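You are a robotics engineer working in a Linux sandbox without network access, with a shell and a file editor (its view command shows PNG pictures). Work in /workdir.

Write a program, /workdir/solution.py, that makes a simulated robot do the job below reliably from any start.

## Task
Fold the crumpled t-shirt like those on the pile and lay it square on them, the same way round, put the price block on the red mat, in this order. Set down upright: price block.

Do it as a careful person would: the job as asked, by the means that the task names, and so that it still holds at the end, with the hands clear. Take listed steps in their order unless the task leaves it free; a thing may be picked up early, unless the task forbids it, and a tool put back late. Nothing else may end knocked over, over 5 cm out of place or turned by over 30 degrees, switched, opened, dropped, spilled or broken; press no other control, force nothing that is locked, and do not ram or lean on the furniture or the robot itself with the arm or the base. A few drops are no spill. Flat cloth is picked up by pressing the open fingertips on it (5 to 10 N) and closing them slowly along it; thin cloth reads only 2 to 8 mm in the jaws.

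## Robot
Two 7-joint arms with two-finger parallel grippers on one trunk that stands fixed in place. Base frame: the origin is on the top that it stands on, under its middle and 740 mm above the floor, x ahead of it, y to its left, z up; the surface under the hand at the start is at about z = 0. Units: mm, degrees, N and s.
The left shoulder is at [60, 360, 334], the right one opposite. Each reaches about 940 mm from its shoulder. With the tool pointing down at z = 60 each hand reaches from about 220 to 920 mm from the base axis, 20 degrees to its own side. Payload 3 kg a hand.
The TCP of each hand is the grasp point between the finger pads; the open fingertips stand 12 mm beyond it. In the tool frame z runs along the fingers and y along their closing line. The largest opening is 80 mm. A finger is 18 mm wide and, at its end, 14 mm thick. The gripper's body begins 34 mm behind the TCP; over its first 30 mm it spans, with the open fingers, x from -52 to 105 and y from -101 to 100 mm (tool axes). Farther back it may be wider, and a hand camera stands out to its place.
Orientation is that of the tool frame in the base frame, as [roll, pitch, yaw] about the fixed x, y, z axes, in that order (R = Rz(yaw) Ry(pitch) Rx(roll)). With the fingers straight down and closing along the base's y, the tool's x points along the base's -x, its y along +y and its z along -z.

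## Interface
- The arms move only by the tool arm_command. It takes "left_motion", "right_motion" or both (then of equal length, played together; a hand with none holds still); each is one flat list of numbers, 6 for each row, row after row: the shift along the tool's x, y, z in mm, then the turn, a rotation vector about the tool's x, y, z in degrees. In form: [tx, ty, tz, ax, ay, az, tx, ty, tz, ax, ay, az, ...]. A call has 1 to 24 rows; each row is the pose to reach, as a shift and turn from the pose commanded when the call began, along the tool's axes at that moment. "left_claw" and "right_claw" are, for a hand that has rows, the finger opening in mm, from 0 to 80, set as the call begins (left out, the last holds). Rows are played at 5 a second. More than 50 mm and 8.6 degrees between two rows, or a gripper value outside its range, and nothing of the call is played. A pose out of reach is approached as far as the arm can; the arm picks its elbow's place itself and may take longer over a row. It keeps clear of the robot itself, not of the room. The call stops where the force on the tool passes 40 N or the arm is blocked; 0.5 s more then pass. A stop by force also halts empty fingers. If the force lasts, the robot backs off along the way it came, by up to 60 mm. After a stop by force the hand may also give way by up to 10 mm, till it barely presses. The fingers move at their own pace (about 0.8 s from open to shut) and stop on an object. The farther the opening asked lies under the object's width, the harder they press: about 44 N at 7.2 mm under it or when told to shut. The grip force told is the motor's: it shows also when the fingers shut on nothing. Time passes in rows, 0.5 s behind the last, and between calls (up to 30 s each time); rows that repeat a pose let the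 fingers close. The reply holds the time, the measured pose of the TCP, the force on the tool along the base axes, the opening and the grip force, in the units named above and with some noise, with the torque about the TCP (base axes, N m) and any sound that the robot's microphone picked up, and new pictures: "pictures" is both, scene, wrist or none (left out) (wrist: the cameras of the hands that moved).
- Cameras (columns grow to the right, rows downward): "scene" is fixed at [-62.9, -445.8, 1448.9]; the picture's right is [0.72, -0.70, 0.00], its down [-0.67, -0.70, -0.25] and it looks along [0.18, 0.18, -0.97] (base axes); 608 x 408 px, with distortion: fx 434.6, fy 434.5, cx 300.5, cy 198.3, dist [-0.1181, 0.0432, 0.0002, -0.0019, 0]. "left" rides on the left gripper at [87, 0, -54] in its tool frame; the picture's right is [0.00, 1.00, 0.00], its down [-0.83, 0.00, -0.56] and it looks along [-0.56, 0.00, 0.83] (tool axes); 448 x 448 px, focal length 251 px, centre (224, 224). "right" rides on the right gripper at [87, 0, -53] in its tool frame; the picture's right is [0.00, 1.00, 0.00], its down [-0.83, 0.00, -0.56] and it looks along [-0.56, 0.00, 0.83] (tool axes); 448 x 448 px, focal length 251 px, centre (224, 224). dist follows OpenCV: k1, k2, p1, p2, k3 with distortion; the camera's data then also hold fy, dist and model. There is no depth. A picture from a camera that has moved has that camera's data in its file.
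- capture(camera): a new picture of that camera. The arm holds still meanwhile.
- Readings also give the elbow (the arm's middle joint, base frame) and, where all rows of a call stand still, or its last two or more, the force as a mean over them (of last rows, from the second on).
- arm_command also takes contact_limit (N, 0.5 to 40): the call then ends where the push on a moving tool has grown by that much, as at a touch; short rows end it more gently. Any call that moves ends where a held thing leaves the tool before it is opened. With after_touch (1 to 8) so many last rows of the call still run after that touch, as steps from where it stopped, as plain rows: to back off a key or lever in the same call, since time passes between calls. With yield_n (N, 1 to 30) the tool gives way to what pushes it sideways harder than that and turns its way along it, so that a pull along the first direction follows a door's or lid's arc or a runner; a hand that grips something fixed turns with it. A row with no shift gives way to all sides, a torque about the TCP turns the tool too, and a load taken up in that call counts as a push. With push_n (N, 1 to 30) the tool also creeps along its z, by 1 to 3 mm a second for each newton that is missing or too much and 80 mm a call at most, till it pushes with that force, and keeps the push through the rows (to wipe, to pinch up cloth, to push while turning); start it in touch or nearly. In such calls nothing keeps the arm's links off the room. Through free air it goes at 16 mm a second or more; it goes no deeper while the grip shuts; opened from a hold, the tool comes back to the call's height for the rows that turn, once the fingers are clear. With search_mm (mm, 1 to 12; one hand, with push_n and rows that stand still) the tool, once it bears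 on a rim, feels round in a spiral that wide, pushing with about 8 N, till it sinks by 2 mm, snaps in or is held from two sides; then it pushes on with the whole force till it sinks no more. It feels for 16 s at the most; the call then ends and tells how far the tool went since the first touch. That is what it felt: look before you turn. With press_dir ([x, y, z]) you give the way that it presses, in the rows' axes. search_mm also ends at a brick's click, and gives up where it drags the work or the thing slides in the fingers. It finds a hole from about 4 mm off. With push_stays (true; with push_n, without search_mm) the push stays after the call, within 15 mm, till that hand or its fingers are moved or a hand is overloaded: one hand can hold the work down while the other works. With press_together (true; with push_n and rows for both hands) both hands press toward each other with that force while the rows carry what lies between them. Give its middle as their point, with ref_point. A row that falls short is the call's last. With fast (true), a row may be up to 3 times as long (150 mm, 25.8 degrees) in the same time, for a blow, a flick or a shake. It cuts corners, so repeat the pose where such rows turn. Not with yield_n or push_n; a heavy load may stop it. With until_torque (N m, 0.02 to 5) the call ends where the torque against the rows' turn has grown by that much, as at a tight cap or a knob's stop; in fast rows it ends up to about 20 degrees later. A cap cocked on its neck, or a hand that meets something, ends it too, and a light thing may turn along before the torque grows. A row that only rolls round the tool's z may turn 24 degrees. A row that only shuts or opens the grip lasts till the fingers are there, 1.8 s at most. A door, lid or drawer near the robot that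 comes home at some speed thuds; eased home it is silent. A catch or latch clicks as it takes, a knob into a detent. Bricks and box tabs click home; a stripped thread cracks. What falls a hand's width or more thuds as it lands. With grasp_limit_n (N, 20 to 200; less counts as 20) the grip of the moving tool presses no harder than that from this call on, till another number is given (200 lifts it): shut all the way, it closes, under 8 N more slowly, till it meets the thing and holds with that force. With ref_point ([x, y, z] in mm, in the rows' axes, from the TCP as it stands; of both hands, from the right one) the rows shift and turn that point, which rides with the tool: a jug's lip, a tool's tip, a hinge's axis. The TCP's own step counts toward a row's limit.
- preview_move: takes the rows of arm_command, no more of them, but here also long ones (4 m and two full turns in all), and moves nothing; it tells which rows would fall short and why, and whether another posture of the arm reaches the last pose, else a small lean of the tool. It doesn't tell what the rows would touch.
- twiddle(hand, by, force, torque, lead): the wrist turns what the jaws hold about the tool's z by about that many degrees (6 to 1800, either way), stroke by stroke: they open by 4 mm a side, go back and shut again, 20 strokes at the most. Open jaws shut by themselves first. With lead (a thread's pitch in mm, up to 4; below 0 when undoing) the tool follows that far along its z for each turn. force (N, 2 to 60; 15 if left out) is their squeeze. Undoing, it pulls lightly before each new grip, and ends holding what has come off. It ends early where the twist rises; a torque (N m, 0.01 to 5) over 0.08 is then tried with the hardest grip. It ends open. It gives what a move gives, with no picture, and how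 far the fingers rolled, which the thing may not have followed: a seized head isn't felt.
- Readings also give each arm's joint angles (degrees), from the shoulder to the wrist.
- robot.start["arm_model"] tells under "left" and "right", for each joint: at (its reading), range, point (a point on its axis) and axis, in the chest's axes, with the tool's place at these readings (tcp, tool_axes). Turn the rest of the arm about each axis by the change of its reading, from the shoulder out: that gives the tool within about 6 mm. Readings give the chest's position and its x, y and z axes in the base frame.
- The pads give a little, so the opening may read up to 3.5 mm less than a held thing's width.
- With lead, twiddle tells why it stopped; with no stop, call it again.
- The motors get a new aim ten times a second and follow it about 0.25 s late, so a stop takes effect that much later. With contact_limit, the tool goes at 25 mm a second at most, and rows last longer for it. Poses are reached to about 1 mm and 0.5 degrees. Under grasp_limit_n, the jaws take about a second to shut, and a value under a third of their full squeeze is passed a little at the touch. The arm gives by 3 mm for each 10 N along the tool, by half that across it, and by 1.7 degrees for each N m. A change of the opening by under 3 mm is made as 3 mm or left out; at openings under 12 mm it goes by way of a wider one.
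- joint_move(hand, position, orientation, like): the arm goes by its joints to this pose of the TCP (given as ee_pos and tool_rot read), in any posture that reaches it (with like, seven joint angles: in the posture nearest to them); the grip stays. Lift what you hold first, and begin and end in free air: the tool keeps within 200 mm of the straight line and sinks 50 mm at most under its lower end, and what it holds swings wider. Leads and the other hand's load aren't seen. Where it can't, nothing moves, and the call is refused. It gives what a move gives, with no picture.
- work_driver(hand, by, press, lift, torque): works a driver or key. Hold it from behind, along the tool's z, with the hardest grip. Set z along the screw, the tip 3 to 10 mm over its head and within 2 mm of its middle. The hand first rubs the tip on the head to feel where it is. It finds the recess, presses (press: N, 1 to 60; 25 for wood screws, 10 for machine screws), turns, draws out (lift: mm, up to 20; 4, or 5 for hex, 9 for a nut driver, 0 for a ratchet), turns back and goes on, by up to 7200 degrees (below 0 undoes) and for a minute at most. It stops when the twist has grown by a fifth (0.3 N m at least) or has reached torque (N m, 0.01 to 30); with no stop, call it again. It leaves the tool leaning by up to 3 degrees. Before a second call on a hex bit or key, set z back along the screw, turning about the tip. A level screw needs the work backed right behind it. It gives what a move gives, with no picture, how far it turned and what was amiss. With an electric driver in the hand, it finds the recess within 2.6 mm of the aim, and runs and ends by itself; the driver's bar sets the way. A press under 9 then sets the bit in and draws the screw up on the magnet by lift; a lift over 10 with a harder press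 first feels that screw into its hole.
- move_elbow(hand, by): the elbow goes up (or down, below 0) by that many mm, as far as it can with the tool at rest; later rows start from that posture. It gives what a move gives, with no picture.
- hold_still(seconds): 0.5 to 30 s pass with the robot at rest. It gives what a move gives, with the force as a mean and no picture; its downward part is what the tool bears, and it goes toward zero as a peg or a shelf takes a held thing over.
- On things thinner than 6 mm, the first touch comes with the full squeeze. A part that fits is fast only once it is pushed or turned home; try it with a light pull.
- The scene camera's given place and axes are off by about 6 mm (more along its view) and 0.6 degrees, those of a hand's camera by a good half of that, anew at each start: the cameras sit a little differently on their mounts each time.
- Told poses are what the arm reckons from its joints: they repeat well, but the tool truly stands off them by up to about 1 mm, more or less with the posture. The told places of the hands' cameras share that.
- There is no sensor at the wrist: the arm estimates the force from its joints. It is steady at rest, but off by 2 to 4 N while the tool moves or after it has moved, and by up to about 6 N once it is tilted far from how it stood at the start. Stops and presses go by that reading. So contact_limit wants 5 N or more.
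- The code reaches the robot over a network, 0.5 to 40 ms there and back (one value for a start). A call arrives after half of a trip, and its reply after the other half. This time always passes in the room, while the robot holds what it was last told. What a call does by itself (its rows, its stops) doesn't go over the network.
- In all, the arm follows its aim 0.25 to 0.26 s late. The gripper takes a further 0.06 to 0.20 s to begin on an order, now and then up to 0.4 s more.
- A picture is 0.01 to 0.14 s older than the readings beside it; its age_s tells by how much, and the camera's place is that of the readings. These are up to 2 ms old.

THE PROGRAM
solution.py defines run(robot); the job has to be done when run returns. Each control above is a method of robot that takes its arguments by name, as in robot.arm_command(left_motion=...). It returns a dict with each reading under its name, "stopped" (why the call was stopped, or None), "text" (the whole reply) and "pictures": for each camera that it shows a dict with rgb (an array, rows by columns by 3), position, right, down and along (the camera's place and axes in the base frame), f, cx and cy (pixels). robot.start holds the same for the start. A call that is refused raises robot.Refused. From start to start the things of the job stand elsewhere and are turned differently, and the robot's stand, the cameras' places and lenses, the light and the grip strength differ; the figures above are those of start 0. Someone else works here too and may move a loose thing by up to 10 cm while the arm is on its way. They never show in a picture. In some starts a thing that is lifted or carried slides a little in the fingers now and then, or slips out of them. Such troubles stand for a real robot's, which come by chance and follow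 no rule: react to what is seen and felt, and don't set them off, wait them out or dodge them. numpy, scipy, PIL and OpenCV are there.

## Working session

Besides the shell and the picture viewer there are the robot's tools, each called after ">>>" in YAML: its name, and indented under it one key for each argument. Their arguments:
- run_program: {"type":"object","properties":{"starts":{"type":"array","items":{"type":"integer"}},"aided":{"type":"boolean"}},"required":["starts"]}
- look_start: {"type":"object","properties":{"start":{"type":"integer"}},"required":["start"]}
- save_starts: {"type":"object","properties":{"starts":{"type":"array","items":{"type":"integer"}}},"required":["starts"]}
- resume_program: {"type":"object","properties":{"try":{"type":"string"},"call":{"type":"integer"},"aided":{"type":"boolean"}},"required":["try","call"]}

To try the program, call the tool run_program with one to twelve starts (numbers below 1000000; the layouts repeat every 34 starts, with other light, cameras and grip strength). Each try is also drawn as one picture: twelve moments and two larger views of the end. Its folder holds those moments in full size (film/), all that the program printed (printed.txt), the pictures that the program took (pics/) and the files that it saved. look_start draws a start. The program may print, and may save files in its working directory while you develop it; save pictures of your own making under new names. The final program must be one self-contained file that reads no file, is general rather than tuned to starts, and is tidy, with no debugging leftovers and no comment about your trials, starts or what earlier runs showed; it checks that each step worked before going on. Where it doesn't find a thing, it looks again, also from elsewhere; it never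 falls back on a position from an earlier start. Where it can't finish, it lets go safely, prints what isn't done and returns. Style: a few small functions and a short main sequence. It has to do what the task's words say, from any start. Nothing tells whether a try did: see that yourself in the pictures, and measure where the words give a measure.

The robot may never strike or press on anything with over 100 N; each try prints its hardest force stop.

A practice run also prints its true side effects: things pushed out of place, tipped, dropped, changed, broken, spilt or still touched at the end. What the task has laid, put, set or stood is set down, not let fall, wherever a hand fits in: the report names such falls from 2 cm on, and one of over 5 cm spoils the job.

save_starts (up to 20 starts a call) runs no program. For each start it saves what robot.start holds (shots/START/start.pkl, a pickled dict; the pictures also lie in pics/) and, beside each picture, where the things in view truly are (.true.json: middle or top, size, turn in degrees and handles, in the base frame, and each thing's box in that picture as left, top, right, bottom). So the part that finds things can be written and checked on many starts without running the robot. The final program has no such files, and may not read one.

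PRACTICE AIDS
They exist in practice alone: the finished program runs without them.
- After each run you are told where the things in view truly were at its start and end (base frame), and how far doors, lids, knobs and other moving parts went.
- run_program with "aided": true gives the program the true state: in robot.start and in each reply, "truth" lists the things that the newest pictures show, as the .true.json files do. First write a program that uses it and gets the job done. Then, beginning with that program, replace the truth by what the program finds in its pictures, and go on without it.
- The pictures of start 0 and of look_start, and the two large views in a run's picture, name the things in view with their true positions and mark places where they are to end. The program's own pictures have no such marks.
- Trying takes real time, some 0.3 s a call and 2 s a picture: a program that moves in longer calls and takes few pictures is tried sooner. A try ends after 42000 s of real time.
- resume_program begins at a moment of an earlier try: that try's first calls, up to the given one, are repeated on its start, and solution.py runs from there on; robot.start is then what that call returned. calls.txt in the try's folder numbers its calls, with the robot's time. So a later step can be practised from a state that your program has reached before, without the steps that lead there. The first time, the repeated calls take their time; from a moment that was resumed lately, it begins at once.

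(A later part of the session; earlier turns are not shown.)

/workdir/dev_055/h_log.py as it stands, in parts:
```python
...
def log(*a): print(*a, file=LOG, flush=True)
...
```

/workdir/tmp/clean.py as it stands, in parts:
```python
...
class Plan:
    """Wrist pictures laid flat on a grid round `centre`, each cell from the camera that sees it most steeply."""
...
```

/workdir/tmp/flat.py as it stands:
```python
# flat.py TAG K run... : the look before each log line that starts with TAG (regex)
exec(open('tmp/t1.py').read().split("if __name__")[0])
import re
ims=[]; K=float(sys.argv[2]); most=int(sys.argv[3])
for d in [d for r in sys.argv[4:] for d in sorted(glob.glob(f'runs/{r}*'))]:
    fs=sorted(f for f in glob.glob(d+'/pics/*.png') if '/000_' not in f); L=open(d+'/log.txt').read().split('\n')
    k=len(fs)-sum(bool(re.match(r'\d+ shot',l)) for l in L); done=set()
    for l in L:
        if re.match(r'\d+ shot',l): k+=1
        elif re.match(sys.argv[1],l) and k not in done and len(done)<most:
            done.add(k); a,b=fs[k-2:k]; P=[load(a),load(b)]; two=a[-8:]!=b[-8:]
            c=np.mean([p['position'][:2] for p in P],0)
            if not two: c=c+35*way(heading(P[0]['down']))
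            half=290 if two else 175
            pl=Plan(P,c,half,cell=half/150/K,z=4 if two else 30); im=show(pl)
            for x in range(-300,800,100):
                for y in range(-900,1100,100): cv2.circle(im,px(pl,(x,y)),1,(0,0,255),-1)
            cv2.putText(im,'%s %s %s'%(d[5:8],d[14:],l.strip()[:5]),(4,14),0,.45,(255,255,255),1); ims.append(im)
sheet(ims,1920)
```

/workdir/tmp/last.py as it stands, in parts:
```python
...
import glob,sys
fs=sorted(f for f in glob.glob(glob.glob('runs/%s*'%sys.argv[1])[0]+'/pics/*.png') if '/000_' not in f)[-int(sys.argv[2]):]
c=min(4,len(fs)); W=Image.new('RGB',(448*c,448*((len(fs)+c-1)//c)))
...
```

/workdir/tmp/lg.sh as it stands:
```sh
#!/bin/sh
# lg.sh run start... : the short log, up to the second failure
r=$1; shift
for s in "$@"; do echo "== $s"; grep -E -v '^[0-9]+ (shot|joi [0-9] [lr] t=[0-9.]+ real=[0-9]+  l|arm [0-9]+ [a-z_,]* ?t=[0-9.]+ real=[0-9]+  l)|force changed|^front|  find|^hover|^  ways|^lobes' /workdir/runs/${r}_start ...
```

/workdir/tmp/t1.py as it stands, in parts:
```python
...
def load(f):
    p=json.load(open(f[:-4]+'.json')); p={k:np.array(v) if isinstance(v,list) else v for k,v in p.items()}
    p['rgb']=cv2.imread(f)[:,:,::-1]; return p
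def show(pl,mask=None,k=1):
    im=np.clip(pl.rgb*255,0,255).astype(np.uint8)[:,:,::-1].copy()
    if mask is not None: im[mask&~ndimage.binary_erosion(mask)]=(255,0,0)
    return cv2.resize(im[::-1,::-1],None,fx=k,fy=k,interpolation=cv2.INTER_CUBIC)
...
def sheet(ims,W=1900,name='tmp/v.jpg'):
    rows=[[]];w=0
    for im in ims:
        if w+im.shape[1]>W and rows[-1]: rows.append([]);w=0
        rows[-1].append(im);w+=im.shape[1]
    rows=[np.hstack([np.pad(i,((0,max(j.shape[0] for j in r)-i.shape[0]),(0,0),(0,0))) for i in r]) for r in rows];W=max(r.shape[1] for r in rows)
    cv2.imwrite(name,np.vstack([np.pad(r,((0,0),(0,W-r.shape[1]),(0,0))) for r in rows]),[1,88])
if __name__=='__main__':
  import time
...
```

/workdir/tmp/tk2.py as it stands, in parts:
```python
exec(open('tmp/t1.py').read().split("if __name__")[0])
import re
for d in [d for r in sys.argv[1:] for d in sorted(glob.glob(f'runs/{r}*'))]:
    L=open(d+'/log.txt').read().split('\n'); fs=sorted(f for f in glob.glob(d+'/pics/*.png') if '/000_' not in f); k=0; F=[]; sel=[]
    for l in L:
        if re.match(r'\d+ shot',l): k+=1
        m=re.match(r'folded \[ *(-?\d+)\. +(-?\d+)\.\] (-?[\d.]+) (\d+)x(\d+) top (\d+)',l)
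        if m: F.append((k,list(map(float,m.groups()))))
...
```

>>> run_program:
  starts: [172,177,187,194,197,198,201,175,202,180,182,203]
  aided: true

```text
start 172: the program ran to its end; ended at 380 s after 203 calls; force stops 0; side effects: none; picture: runs/062_start172/film.png
truly, at the start (base frame, mm): yellow t-shirt middle [143.0, 95.0, 28.0], its own corners (two of the hem, then the upper outer ends) [[208.0, 103.0, 2.0], [148.0, 172.0, 2.0], [109.0, 186.0, 1.0], [215.0, 36.0, 1.0]], the middle of its top edge [43.0, 75.0, 2.0], 21% lying open; price block middle [382.0, 768.0, 17.0], turned 27.0 degrees; red mat top [375.0, 575.0, 3.0], turned 90.0 degrees
truly, at the end (base frame, mm): yellow t-shirt middle [72.0, 582.0, 53.0], its own corners (two of the hem, then the upper outer ends) [[-17.0, 596.0, 51.0], [0.0, 663.0, 50.0], [64.0, 568.0, 55.0], [60.0, 527.0, 52.0]], the middle of its top edge [-28.0, 616.0, 47.0], 29% lying open; price block middle [375.0, 576.0, 20.0], turned 90.0 degrees; red mat top [375.0, 575.0, 3.0], turned 90.0 degrees
Done.

start 177: the program ran to its end; ended at 364 s after 200 calls; force stops 0; side effects: none; picture: runs/062_start177/film.png
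truly, at the start (base frame, mm): yellow t-shirt middle [161.0, 88.0, 28.0], its own corners (two of the hem, then the upper outer ends) [[226.0, 78.0, 2.0], [187.0, 161.0, 2.0], [154.0, 184.0, 1.0], [215.0, 12.0, 1.0]], the middle of its top edge [60.0, 97.0, 2.0], 20% lying open; price block middle [374.0, 684.0, 17.0], turned -89.0 degrees; red mat top [375.0, 575.0, 3.0], turned 90.0 degrees; folded yellow t-shirt middle [145.0, 568.0, 31.0], turned 72.0 degrees; folded yellow t-shirt middle [136.0, 566.0, 10.0], turned 70.0 degrees
truly, at the end (base frame, mm): yellow t-shirt middle [151.0, 567.0, 53.0], its own corners (two of the hem, then the upper outer ends) [[46.0, 564.0, 52.0], [76.0, 633.0, 51.0], [145.0, 567.0, 49.0], [160.0, 563.0, 62.0]], the middle of its top edge [48.0, 599.0, 47.0], 29% lying open; price block middle [376.0, 574.0, 20.0], turned -90.0 degrees; red mat top [375.0, 575.0, 3.0], turned 90.0 degrees
Done.

start 187: the program ran to its end; ended at 372 s after 199 calls; force stops 0; side effects: none; picture: runs/062_start187/film.png
truly, at the start (base frame, mm): yellow t-shirt middle [267.0, 122.0, 28.0], its own corners (two of the hem, then the upper outer ends) [[332.0, 115.0, 2.0], [288.0, 196.0, 2.0], [253.0, 217.0, 1.0], [324.0, 48.0, 1.0]], the middle of its top edge [165.0, 124.0, 2.0], 20% lying open; price block middle [326.0, 787.0, 17.0], turned 147.0 degrees; red mat top [375.0, 575.0, 3.0], turned 90.0 degrees; folded yellow t-shirt middle [177.0, 593.0, 31.0], turned 58.0 degrees
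truly, at the end (base frame, mm): yellow t-shirt middle [178.0, 589.0, 53.0], its own corners (two of the hem, then the upper outer ends) [[76.0, 622.0, 53.0], [129.0, 681.0, 50.0], [160.0, 568.0, 49.0], [151.0, 525.0, 54.0]], the middle of its top edge [90.0, 647.0, 48.0], 28% lying open; price block middle [375.0, 575.0, 20.0], turned 90.0 degrees; red mat top [375.0, 575.0, 3.0], turned 90.0 degrees
Done.

start 194: the program ran to its end; ended at 379 s after 208 calls; force stops 0; side effects: none; picture: runs/062_start194/film.png
truly, at the start (base frame, mm): yellow t-shirt middle [170.0, 127.0, 28.0], its own corners (two of the hem, then the upper outer ends) [[235.0, 119.0, 2.0], [195.0, 201.0, 2.0], [160.0, 223.0, 1.0], [226.0, 52.0, 1.0]], the middle of its top edge [69.0, 133.0, 2.0], 21% lying open; price block middle [386.0, 724.0, 17.0], turned 60.0 degrees; red mat top [375.0, 575.0, 3.0], turned 90.0 degrees; folded yellow t-shirt middle [148.0, 555.0, 31.0], turned 88.0 degrees; folded yellow t-shirt middle [138.0, 554.0, 10.0], turned 86.0 degrees
truly, at the end (base frame, mm): yellow t-shirt middle [147.0, 565.0, 54.0], its own corners (two of the hem, then the upper outer ends) [[52.0, 550.0, 51.0], [48.0, 636.0, 59.0], [153.0, 587.0, 47.0], [143.0, 519.0, 51.0]], the middle of its top edge [43.0, 572.0, 49.0], 28% lying open; price block middle [376.0, 576.0, 20.0], turned 60.0 degrees; red mat top [375.0, 575.0, 3.0], turned 90.0 degrees
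Done.

start 197: the program ran to its end; ended at 213 s after 110 calls; force stops 0; side effects: none; picture: runs/062_start197/film.png
truly, at the start (base frame, mm): yellow t-shirt middle [168.0, 60.0, 28.0], its own corners (two of the hem, then the upper outer ends) [[224.0, 27.0, 2.0], [218.0, 119.0, 2.0], [195.0, 152.0, 1.0], [190.0, -31.0, 1.0]], the middle of its top edge [76.0, 104.0, 2.0], 21% lying open; price block middle [345.0, 818.0, 17.0], turned -127.0 degrees; red mat top [325.0, 575.0, 3.0], turned 90.0 degrees; folded yellow t-shirt middle [127.0, 640.0, 31.0], turned 101.0 degrees; folded yellow t-shirt middle [116.0, 628.0, 10.0], turned 99.0 degrees
truly, at the end (base frame, mm): yellow t-shirt middle [301.0, -41.0, 7.0], its own corners (two of the hem, then the upper outer ends) [[189.0, -232.0, 17.0], [162.0, -199.0, 13.0], [392.0, 27.0, 25.0], [357.0, 38.0, 15.0]], the middle of its top edge [422.0, 113.0, 0.0], 50% lying open; price block middle [345.0, 818.0, 17.0], turned -127.0 degrees; red mat top [325.0, 575.0, 3.0], turned 90.0 degrees
Stopped, because an arm did not get there: stopped in row 11 (right hand): the arm was blocked (forearm on the other arm); the commanded pose is now the measured one. Not done: fold the shirt; lay it square on the pile; put the price block on the red mat.

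start 198: the program ran to its end; ended at 370 s after 200 calls; force stops 0; side effects: none; picture: runs/062_start198/film.png
truly, at the start (base frame, mm): yellow t-shirt middle [185.0, 102.0, 28.0], its own corners (two of the hem, then the upper outer ends) [[250.0, 96.0, 2.0], [205.0, 176.0, 2.0], [171.0, 197.0, 1.0], [243.0, 29.0, 1.0]], the middle of its top edge [83.0, 104.0, 2.0], 20% lying open; price block middle [408.0, 815.0, 17.0], turned 102.0 degrees; red mat top [375.0, 575.0, 3.0], turned 90.0 degrees; folded yellow t-shirt middle [171.0, 565.0, 31.0], turned 66.0 degrees; folded yellow t-shirt middle [161.0, 560.0, 10.0], turned 64.0 degrees
truly, at the end (base frame, mm): yellow t-shirt middle [180.0, 558.0, 52.0], its own corners (two of the hem, then the upper outer ends) [[89.0, 583.0, 59.0], [140.0, 644.0, 50.0], [186.0, 575.0, 47.0], [137.0, 478.0, 35.0]], the middle of its top edge [71.0, 600.0, 51.0], 31% lying open; price block middle [376.0, 574.0, 20.0], turned 90.0 degrees; red mat top [375.0, 575.0, 3.0], turned 90.0 degrees
Done.

start 201: the program ran to its end; ended at 366 s after 197 calls; force stops 4, the hardest at 57 N; side effects: none; picture: runs/062_start201/film.png
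truly, at the start (base frame, mm): yellow t-shirt middle [182.0, 112.0, 28.0], its own corners (two of the hem, then the upper outer ends) [[242.0, 85.0, 2.0], [226.0, 176.0, 2.0], [199.0, 207.0, 1.0], [215.0, 24.0, 1.0]], the middle of its top edge [86.0, 145.0, 2.0], 20% lying open; price block middle [352.0, 732.0, 17.0], turned -16.0 degrees; red mat top [375.0, 575.0, 3.0], turned 90.0 degrees; folded yellow t-shirt middle [68.0, 590.0, 31.0], turned 103.0 degrees; folded yellow t-shirt middle [58.0, 578.0, 10.0], turned 100.0 degrees
truly, at the end (base frame, mm): yellow t-shirt middle [-119.0, 835.0, 13.0], its own corners (two of the hem, then the upper outer ends) [[-189.0, 777.0, 9.0], [-210.0, 866.0, 9.0], [-121.0, 877.0, 9.0], [-126.0, 830.0, 7.0]], the middle of its top edge [-230.0, 800.0, 2.0], 29% lying open; price block middle [352.0, 732.0, 17.0], turned -16.0 degrees; red mat top [375.0, 575.0, 3.0], turned 90.0 degrees
Stopped, because an arm did not get there: stopped in row 5 (left hand): the force on the tool passed its limit at 48 N (the readings are from after the stop); the commanded pose is now the measured one. Not done: lay it square on the pile; put the price block on the red mat.

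start 175: the program ran to its end; ended at 322 s after 174 calls; force stops 0; side effects: none; picture: runs/062_start175/film.png
truly, at the start (base frame, mm): yellow t-shirt middle [196.0, 23.0, 28.0], its own corners (two of the hem, then the upper outer ends) [[261.0, 25.0, 2.0], [208.0, 99.0, 2.0], [171.0, 116.0, 1.0], [262.0, -42.0, 1.0]], the middle of its top edge [94.0, 13.0, 2.0], 20% lying open; price block middle [390.0, 743.0, 17.0], turned -70.0 degrees; red mat top [375.0, 575.0, 3.0], turned 90.0 degrees; folded yellow t-shirt middle [158.0, 601.0, 31.0], turned 113.0 degrees; folded yellow t-shirt middle [150.0, 594.0, 10.0], turned 110.0 degrees
truly, at the end (base frame, mm): yellow t-shirt middle [174.0, 607.0, 52.0], its own corners (two of the hem, then the upper outer ends) [[127.0, 536.0, 52.0], [90.0, 606.0, 54.0], [161.0, 673.0, 53.0], [205.0, 543.0, 32.0]], the middle of its top edge [65.0, 567.0, 43.0], 29% lying open; price block middle [376.0, 575.0, 20.0], turned -90.0 degrees; red mat top [375.0, 575.0, 3.0], turned 90.0 degrees
Done.

start 202: the program ran to its end; ended at 327 s after 176 calls; force stops 0; side effects: none; picture: runs/062_start202/film.png
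truly, at the start (base frame, mm): yellow t-shirt middle [263.0, 155.0, 28.0], its own corners (two of the hem, then the upper outer ends) [[328.0, 156.0, 2.0], [276.0, 231.0, 2.0], [239.0, 249.0, 1.0], [328.0, 89.0, 1.0]], the middle of its top edge [161.0, 146.0, 2.0], 20% lying open; price block middle [401.0, 729.0, 17.0], turned 59.0 degrees; red mat top [375.0, 575.0, 3.0], turned 90.0 degrees; folded yellow t-shirt middle [186.0, 603.0, 31.0], turned 112.0 degrees; folded yellow t-shirt middle [178.0, 595.0, 10.0], turned 110.0 degrees
truly, at the end (base frame, mm): yellow t-shirt middle [190.0, 599.0, 54.0], its own corners (two of the hem, then the upper outer ends) [[125.0, 535.0, 51.0], [104.0, 603.0, 51.0], [161.0, 636.0, 52.0], [230.0, 533.0, 48.0]], the middle of its top edge [91.0, 548.0, 43.0], 27% lying open; price block middle [376.0, 574.0, 20.0], turned 90.0 degrees; red mat top [375.0, 575.0, 3.0], turned 90.0 degrees
Done.

start 180: the program ran to its end; ended at 290 s after 152 calls; force stops 0; side effects: none; picture: runs/062_start180/film.png
truly, at the start (base frame, mm): yellow t-shirt middle [282.0, -309.0, 28.0], its own corners (two of the hem, then the upper outer ends) [[341.0, -338.0, 2.0], [328.0, -247.0, 2.0], [303.0, -215.0, 1.0], [310.0, -398.0, 1.0]], the middle of its top edge [188.0, -271.0, 2.0], 21% lying open; price block middle [416.0, 347.0, 17.0], turned -55.0 degrees; red mat top [425.0, 225.0, 3.0], turned 90.0 degrees; folded yellow t-shirt middle [250.0, 130.0, 31.0], turned 79.0 degrees
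truly, at the end (base frame, mm): yellow t-shirt middle [330.0, -171.0, 8.0], its own corners (two of the hem, then the upper outer ends) [[106.0, -227.0, 19.0], [122.0, -91.0, 19.0], [421.0, -178.0, 23.0], [407.0, -225.0, 12.0]], the middle of its top edge [526.0, -168.0, 2.0], 57% lying open; price block middle [416.0, 347.0, 17.0], turned -55.0 degrees; red mat top [425.0, 225.0, 3.0], turned 90.0 degrees
Stopped, because the step "fold side" does not come out right. Not done: fold the shirt; lay it square on the pile; put the price block on the red mat.

start 182: the program ran to its end; ended at 365 s after 213 calls; force stops 0; side effects: none; picture: runs/062_start182/film.png
truly, at the start (base frame, mm): yellow t-shirt middle [315.0, -203.0, 28.0], its own corners (two of the hem, then the upper outer ends) [[366.0, -245.0, 2.0], [375.0, -153.0, 2.0], [358.0, -116.0, 1.0], [322.0, -296.0, 1.0]], the middle of its top edge [232.0, -144.0, 2.0], 20% lying open; price block middle [436.0, 358.0, 17.0], turned -60.0 degrees; red mat top [425.0, 225.0, 3.0], turned 90.0 degrees
truly, at the end (base frame, mm): yellow t-shirt middle [171.0, -156.0, 12.0], its own corners (two of the hem, then the upper outer ends) [[76.0, -165.0, 10.0], [89.0, -112.0, 10.0], [198.0, -129.0, 7.0], [139.0, -260.0, 1.0]], the middle of its top edge [66.0, -143.0, 9.0], 29% lying open; price block middle [436.0, 358.0, 17.0], turned -60.0 degrees; red mat top [425.0, 225.0, 3.0], turned 90.0 degrees
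Stopped, because the arms cannot reach there. Not done: lay it square on the pile; put the price block on the red mat.

start 203: the program ran to its end; ended at 313 s after 172 calls; force stops 0; side effects: none; picture: runs/062_start203/film.png
truly, at the start (base frame, mm): yellow t-shirt middle [303.0, 66.0, 28.0], its own corners (two of the hem, then the upper outer ends) [[358.0, 30.0, 2.0], [357.0, 122.0, 2.0], [336.0, 157.0, 1.0], [320.0, -26.0, 1.0]], the middle of its top edge [214.0, 116.0, 2.0], 20% lying open; price block middle [331.0, 747.0, 17.0], turned 28.0 degrees; red mat top [425.0, 525.0, 3.0], turned 90.0 degrees; folded yellow t-shirt middle [204.0, 548.0, 31.0], turned 111.0 degrees; folded yellow t-shirt middle [196.0, 540.0, 10.0], turned 109.0 degrees
truly, at the end (base frame, mm): yellow t-shirt middle [216.0, 556.0, 55.0], its own corners (two of the hem, then the upper outer ends) [[143.0, 502.0, 53.0], [121.0, 573.0, 50.0], [236.0, 540.0, 52.0], [240.0, 501.0, 58.0]], the middle of its top edge [108.0, 525.0, 43.0], 28% lying open; price block middle [424.0, 527.0, 20.0], turned 60.0 degrees; red mat top [425.0, 525.0, 3.0], turned 90.0 degrees
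Done.
```

```bash
cd /workdir; cp -r dev dev_062; python3 tmp/land.py 062 | sed 's/pile.*//'; for s in 197 201 180 182; do N=2 W=210 sh tmp/lg.sh 062 $s | grep -v '^leans $\|^hem\|^cuffs\|^peep\|^true' | head -32; done; sed -i 's/if l.startswith(.draw.):/if l.startswith("landing"):/' tmp/fin.py; python3 tmp/fin.py 062
```

```text
062 172 132 [-60.  65.] 6  225x194 pre   0 prt   0 [49  3] aim ['0', '0'] -> ang  -1 c [-24  -7] sq [ -4 -10] [206 197] 
062 175 -77 [  9. -55.] 6  230x199 pre  -1 prt   0 [67  1] aim ['0', '0'] -> ang   0 c [  7 -38] sq [ -6 -12] [213 204] 
062 177 152 [-83.  46.] 5  230x194 pre   0 prt   3 [50 -8] aim ['0', '0'] -> ang   3 c [-16  -2] sq [ 2 -4] [215 191] 
062 187 158 [-79.  33.] 5  222x196 pre   3 prt   1 [70 -4] aim ['0', '0'] -> ang   2 c [-2  2] sq [ 2 -4] [209 191] 
062 194 152 [-77.  41.] 5  218x198 pre   1 prt  -1 [51 -1] aim ['6', '-8'] -> ang   2 c [-17 -10] sq [  6 -10] [209 199] 
062 198 151 [-84.  47.] 5  232x215 pre   3 prt   2 [67 -6] aim ['0', '0'] -> ang   0 c [-5 -1] sq [-4 -5] [217 202] 
062 202 -92 [ -3. -50.] 6  206x189 pre   0 prt   6 [56 -4] aim ['0', '0'] -> ang   0 c [ 3 -5] sq [ 8 -2] [213 185] 
062 203 -88 [ -0. -55.] 6  218x199 pre   0 prt   4 [67 -2] aim ['-6', '-4'] -> ang  -4 c [  5 -41] sq [-4 -4] [205 189] 
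== 197
folded [131. 640.] -168.1 229x185 top 27
site 419.0 [167. 57.] [58. 0.] 0.0 [[344.0, 817.0]] 
flat [65. -1.] 0.5 320 0.988 366.0
 grip 42 -135 -86 37
 grip 320 -205 -86 80
aside [ 66. -121.] 0.5 [130. 315.]
 grip 42 104 47 45
 grip 320 190 47 95
place [ 274. -127.] -1.5 [289. -27.] 76.5
106 arm 14 push_n t=203.7 STOP row 11 (right hand): the arm was blocked (forearm on the other arm); t l(374 29 18) F1 o79.6 j25,7,142,25 r(243 -118 19) F2 o79.4 j-43,117,156,79
 ['the left forearm leant on something, up to 37 N', 'hardest press of base, trunk or arm so far: 37 N']
 ['the left forearm leant on something, up to 5 N', 'hardest press of base, trunk or arm so far: 37 N']
 ['the left forearm leant on something, up to 5 N', 'hardest press of base, trunk or arm so far: 37 N']
 ['hardest press of base, trunk or arm so far: 37 N']
 ['hardest press of base, trunk or arm so far: 37 N']
== 201
folded [ 71. 588.] -168.5 224x186 top 34
site 471.0 [181. 107.] [69. 0.] 0.0 [[351.0, 733.0]] 
flat [73. 0.] 0.5 322 0.985 428.0
 grip 42 -133 -86 36
 grip 320 -200 -86 76
aside [ 74. -120.] 0.5 [125. 360.]
 grip 42 104 46 46
 grip 326 199 46 102
strip [ 66. -120.] -0.5 428.0 425 46 73 w 184
strip [ 66. -120.] -0.5 428.0 420 40 -81 w 184
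folded [ 70. 588.] -167.3 225x185 top 34
folded [ 285. -120.] 178.8 227x191 top 28
stage False (253, '[335. 367.] -167.3')
stage True (59, '[-137. 833.] -167.3')
cross (47, '[360. 238.] 266.8', '[ 60. 908.] 265.7', array([240., 498.]), -152)
folded [356. 237.] -95.5 228x195 top 24
draw -152 [-82. -51.] 54
leans [26, 26, 26, 27, 26, 26, 26, 25, 25, 25, 25, 25, 24, 24, 24]
folded [ 54. 903.] -96.3 235x203 top 22
folded [-131. 838.] -162.9 234x201 top 22
167 arm 18 t=324.4 STOP row 6 (left hand): force passed its limit at 51 N (the readings are fr l(-212 943 74) F-1 o10.2 j35,-4,122,9 r(330 -639 480) F0 o80.0 j-37,0,135,-11
FAILED stack an arm did not get there: stopped in row 6 (left hand): the force on the tool passed its limit at 51 N (the readings are from after the stop); the commanded pose is now the measured one
folded [-132. 838.] -163.0 234x202 top 22
stage False (71, '[-117. 853.] -167.3')
stage True (67, '[-117. 853.] -167.3')
176 arm 18 t=336.7 STOP row 6 (left hand): force passed its limit at 57 N (the readings are fr l(-211 942 73) F-2 o9.4 j35,-3,122,11 r(330 -639 479) F-2 o80.0 j-37,0,134,-11
FAILED stack an arm did not get there: stopped in row 6 (left hand): the force on the tool passed its limit at 57 N (the readings are from after the stop); the commanded pose is now the measured one
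folded [-131. 839.] -163.0 233x202 top 22
stage False (70, '[-117. 853.] -167.3')
stage True (67, '[-117. 853.] -167.3')
185 arm 18 t=348.4 STOP row 6 (left hand): force passed its limit at 41 N (the readings are fr l(-209 942 70) F-2 o10.1 j36,-1,122,14 r(330 -639 479) F-1 o80.0 j-37,0,134,-11
== 180
folded [248. 128.] 168.9 225x185 top 34
site 519.0 [ 287. -311.] [ 90. -25.] 0.0 [[415.0, 350.0]] 
flat [ 86. -21.] 1.5 312 0.952 429.0
 grip 62 -128 -85 31
 grip 326 -167 -85 44
aside [ 106. -186.] 1.5 [ 90. 370.]
 grip 42 114 40 62
 grip 326 188 40 99
FAILED fold_side it is not in the jaws
NOT DONE fold_side
 grip 42 74 40 22
 grip 326 162 40 82
FAILED fold_side it is not in the jaws
NOT DONE fold_side
== 182
folded [274. 150.] 172.1 226x185 top 33
site 521.0 [ 319. -207.] [ 90. -25.] 0.0 [[440.0, 359.0]] 
flat [ 94. -17.] -2.0 315 0.962 433.0
 grip 58 -130 -85 32
 grip 320 -159 -85 35
aside [ 104. -143.] -2.0 [ 95. 370.]
 grip 42 111 40 59
 grip 326 197 40 105
strip [ 94. -164.] 2.5 445.0 436 38 70 w 184
strip [ 94. -164.] 2.5 445.0 413 38 -84 w 184
folded [274. 150.] 172.2 225x184 top 34
folded [ 291. -164.] 172.3 215x221 top 26
stage False (25, '[ 159. -161.] 172.2')
stage True (25, '[ 159. -161.] 172.2')
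folded [ 159. -161.] 172.1 219x223 top 22
145 preview left row 1, 3 (row 1: meets the robot's body; short by 47.0 mm and 0.0 degrees; 
147 preview left row 1, 2, 3, 4 (row 1: meets the robot's body; short by 63.0 mm and 11.0 degrees; 
150 joint_move REFUSED right [ 135. -291. 128.] [ 68. 4. 0. 166. 0. 80. -14.] noway
151 joint_move REFUSED right [ 135. -291. 128.] [ 68. 4. 0. 166. 0. 80. -14.] noway
152 joint_move REFUSED right [ 135. -291. 128.] [ 68. 4. 0. 166. 0. 80. -14.] noway
153 joint_move REFUSED right [ 135. -291. 128.] [ 68. 4. 0. 166. 0. 80. -14.] noway
154 joint_move REFUSED right [ 135. -291. 128.] [ 68. 4. 0. 166. 0. 80. -14.] noway
155 joint_move REFUSED right [ 135. -291. 128.] [ 68. 4. 0. 166. 0. 80. -14.] noway
FAILED stack the arms cannot reach there
folded [ 159. -161.] 171.9 220x223 top 22
stage False (25, '[ 159. -162.] 172.2')
stage True (25, '[ 159. -162.] 172.2')
164 preview left row 1, 3 (row 1: meets the robot's body; short by 47.0 mm and 0.0 degrees; 
166 preview left row 1, 2, 3, 4 (row 1: meets the robot's body; short by 56.0 mm and 10.0 degrees; 
169 joint_move REFUSED right [ 140. -293. 128.] [ 67. 4. 0. 166. 0. 80. -15.] noway
170 joint_move REFUSED right [ 140. -293. 128.] [ 67. 4. 0. 166. 0. 80. -15.] noway
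```

View /workdir/tmp/v.jpg

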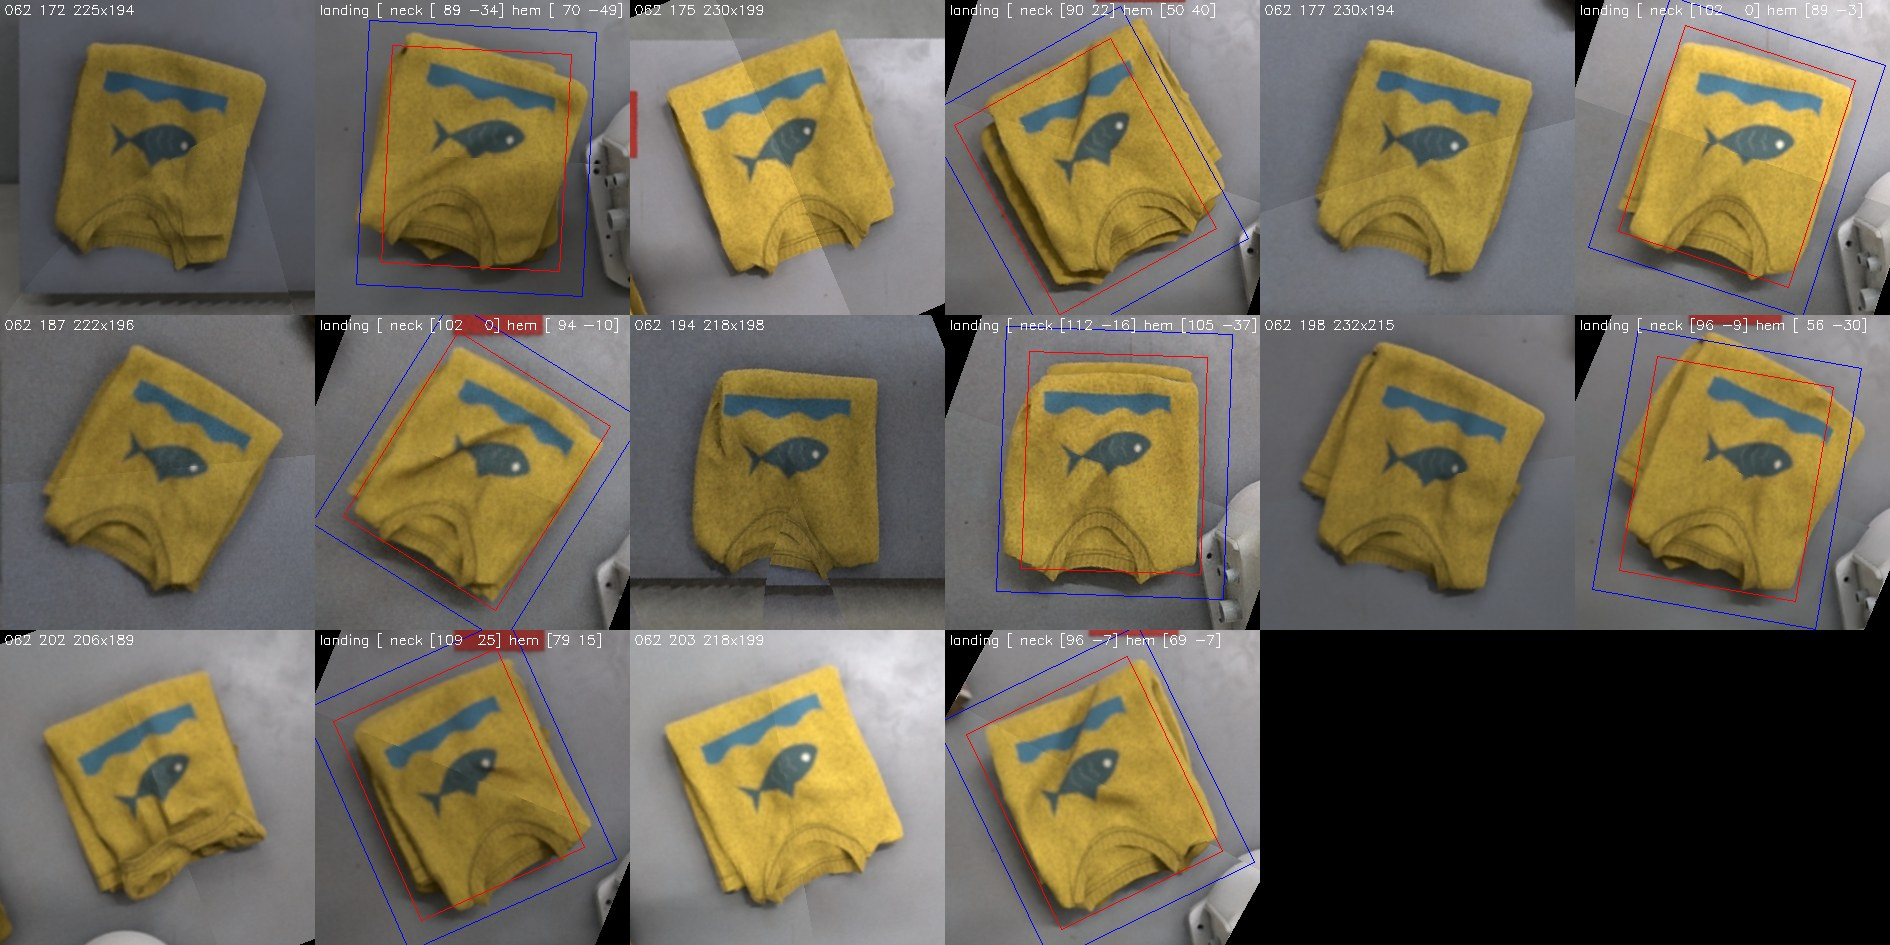

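```bash
cd /workdir; python3 tmp/flat.py '^flat|^  grip|^strip|^place|^stage False' 1.0 6 062_start180 062_start182 062_start198 062_start202; grep -A12 '^  grip 326 188' runs/062_start180/log.txt | cut -c1-200; grep -B1 -A10 '^place' runs/062_start197/log.txt | cut -c1-220; grep -A3 '^peep' runs/062_start201/log.txt | head -5 | cut -c1-260
```

```text
  grip 326 188 40 99
  ways [('l', 51, 17), ('l', 54, 17), ('l', 54, 18)] 
96 joi 0 l t=199.4 real=900  l(211 -42 121) F0 o79.7 j4,-14,152,-18 r(305 -331 400) F-1 o79.9 j-54,7,152,-8
97 joi 0 r t=202.3 real=902  l(211 -42 121) F0 o79.7 j4,-14,151,-18 r(419 70 120) F0 o79.9 j23,6,118,6
99 arm 13  t=205.4 real=920  l(138 -14 15) F3 o36.5 j20,7,154,23 r(420 70 16) F2 o35.9 j35,3,121,-1
100 arm 1  t=206.1 real=928  l(138 -14 15) F3 o36.5 j20,7,154,23 r(420 70 15) F3 o35.9 j35,3,121,-1
101 arm 4  t=207.4 real=945  l(139 -32 16) F4 o0.0 j21,5,151,22 r(420 52 15) F3 o2.4 j34,2,123,0
FAILED fold_side it is not in the jaws
102 arm 1  t=208.1 real=955  l(139 -32 16) F4 o0.0 j21,5,151,22 r(420 52 15) F3 o2.4 j34,2,123,0
103 arm 1 contact_limit t=208.8 real=965  l(139 -32 16) F4 o0.0 j21,5,151,22 r(420 52 15) F3 o2.4 j34,2,123,0
104 arm 1  t=211.2 real=994  l(139 -32 16) F0 o79.9 j21,5,151,22 r(420 52 15) F3 o79.9 j34,2,123,0
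105 arm 4  t=212.7 real=1009  l(207 -58 114) F0 o79.9 j7,-20,149,-10 r(421 52 114) F-3 o79.9 j23,8,121,5
106 joi 0 r t=215.6 real=1011  l(207 -58 114) F0 o79.9 j7,-20,149,-10 r(305 -331 400) F-2 o79.9 j-53,7,152,-8
100 shot right [([[69, -155, 17], [71, -110, 18], [397, -148, 24], [385, -112, 15]], [437.0, -112.0, -54.0], 0.46, 36.0)]
place [ 274. -127.] -1.5 [289. -27.] 76.5
  ways [('l', 114, 37), ('l', 114, 26), ('l', 114, 28)] row 6/22 [('arms.h-', 35), ('l:j6', 5), ('r:table.cam', 3)] [[210, -127, 24, -255, 7, -24], [397, -76, 24, 105, -6, 21]]
  ways [('r', 78, 26), ('r', 80, 25), ('r', 89, 20)] row 2/22 [('r:j4', 25), ('arms.h2', 4), ('r:j2', 0)] [[193, -125, 49, -2, -6, -2], [389, -130, 49, -182, -25, 0]]
101 joi 0 l t=191.5 real=798  l(391 -130 124) F-3 o79.6 j38,18,97,16 r(266 -269 400) F-1 o79.4 j-53,7,151,-10
102 joi 0 r t=194.7 real=801  l(391 -130 124) F-3 o79.6 j38,18,97,16 r(192 -126 124) F0 o79.4 j-13,0,168,12
104 arm 7  t=198.7 real=814  l(389 -131 24) F0 o79.6 j43,14,104,8 r(193 -125 25) F1 o79.4 j-35,118,164,95
105 arm 9 push_n t=201.0 real=865  l(386 -130 18) F9 o79.6 j43,14,105,8 r(194 -125 17) F10 o79.4 j-37,120,163,97
106 arm 14 push_n t=203.7 real=914 STOP row 11 (right hand): the arm was blocked (forearm on the other arm); t l(374 29 18) F1 o79.6 j25,7,142,25 r(243 -118 19) F2 o79.4 j-43,117,156,79
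     ['the left forearm leant on something, up to 37 N', 'hardest press of base, trunk or arm so far: 37 N']
107 arm 1  t=204.4 real=925  l(374 29 18) F1 o79.6 j25,7,142,25 r(243 -118 19) F2 o79.4 j-43,117,156,79
     ['the left forearm leant on something, up to 5 N', 'hardest press of base, trunk or arm so far: 37 N']
peep 1 -12 1
peep -1 48 9
  ways [('l', 101, 55), ('l', 104, 52), ('r', 1412, 1332)] row 3/12 [('l:behind.h+', 55), ('l:table.cam', 2), ('l:j3', 0)] [[-213, 941, 28, 107, -7, 23]]
165 joi 0 l t=322.8 real=1618  l(-214 941 128) F-2 o79.5 j38,-33,127,23 r(330 -639 480) F0 o80.0 j-37,0,135,-11
167 arm 18  t=324.4 real=1619 STOP row 6 (left hand): force passed its limit at 51 N (the readings are fr l(-212 943 74) F-1 o10.2 j35,-4,122,9 r(330 -639 480) F0 o80.0 j-37,0,135,-11
```

View /workdir/tmp/v.jpg

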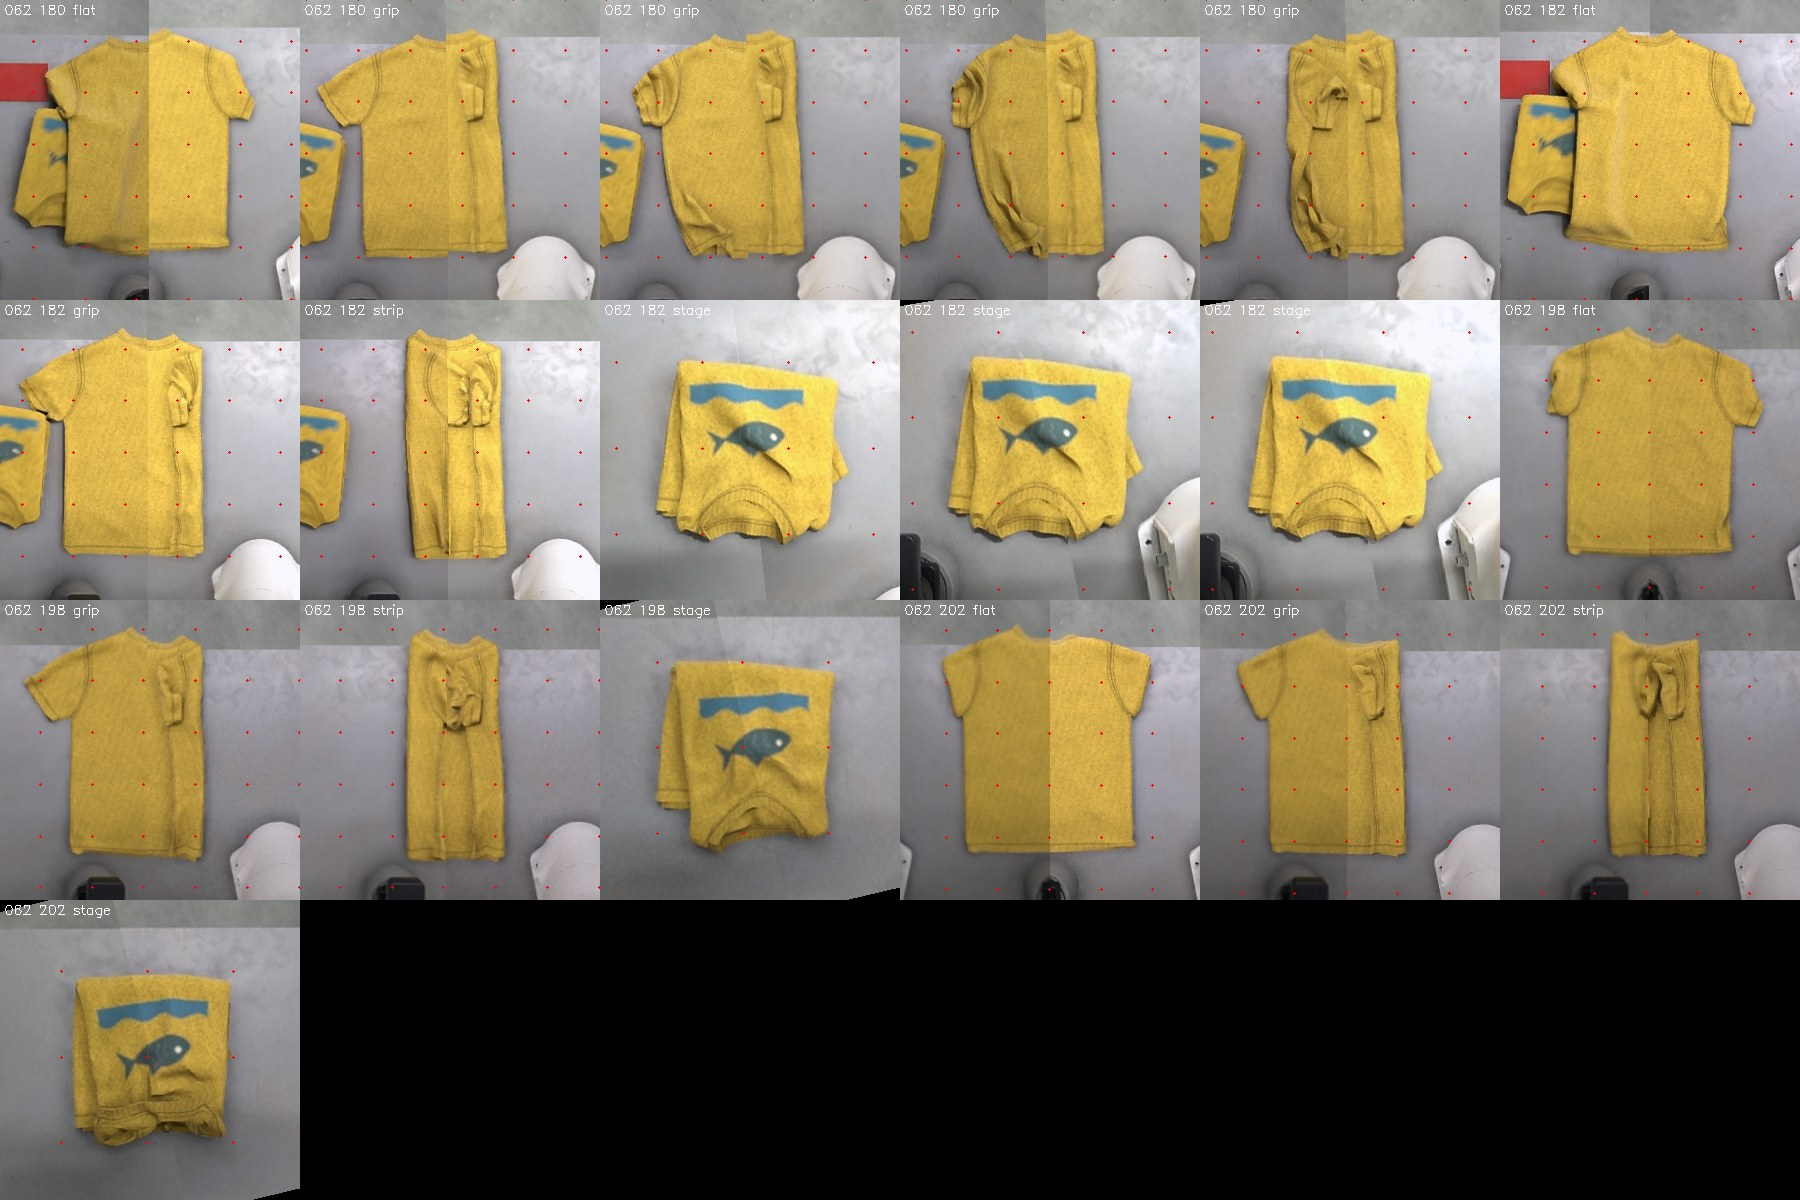

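```bash
cd /workdir; cat > tmp/pk.py <<'E'
# pk.py RUN.. : the packet right after the half fold
exec(open('tmp/t1.py').read().split("if __name__")[0])
import re
ims=[]
for d in [d for r in sys.argv[1:] for d in sorted(glob.glob(f'runs/{r}*'))]:
    L=open(d+'/log.txt').read().split('\n'); fs=sorted(f for f in glob.glob(d+'/pics/*.png') if '/000_' not in f); k=0; st=[]; n=0
    for l in L:
        if re.match(r'\d+ shot',l): k+=1
        if l.startswith('strip'): st.append(l.split()[-4:-2]+l.split()[-1:]); n=0
        m=re.match(r'folded \[ *(-?\d+)\. +(-?\d+)\.\] (-?[\d.]+) (\d+)x(\d+) top (\d+)',l)
        if m and st:
            n+=1
            if n==2:
                v=list(map(float,m.groups())); pl=Plan([load(f) for f in fs[k-2:k]],np.array(v[:2]),140,cell=1.17,z=v[5]-8); im=show(pl)
                cv2.putText(im,'%s %dx%d f%s,%s w%s'%(d[5:].replace('_start',' '),v[3],v[4],st[-2][0],st[-1][0],st[-1][2]),(2,12),0,.4,(255,255,255),1); ims.append(im); break
sheet(ims,1920)
E
python3 tmp/pk.py 054 055 062
```

```text
(no output)
```

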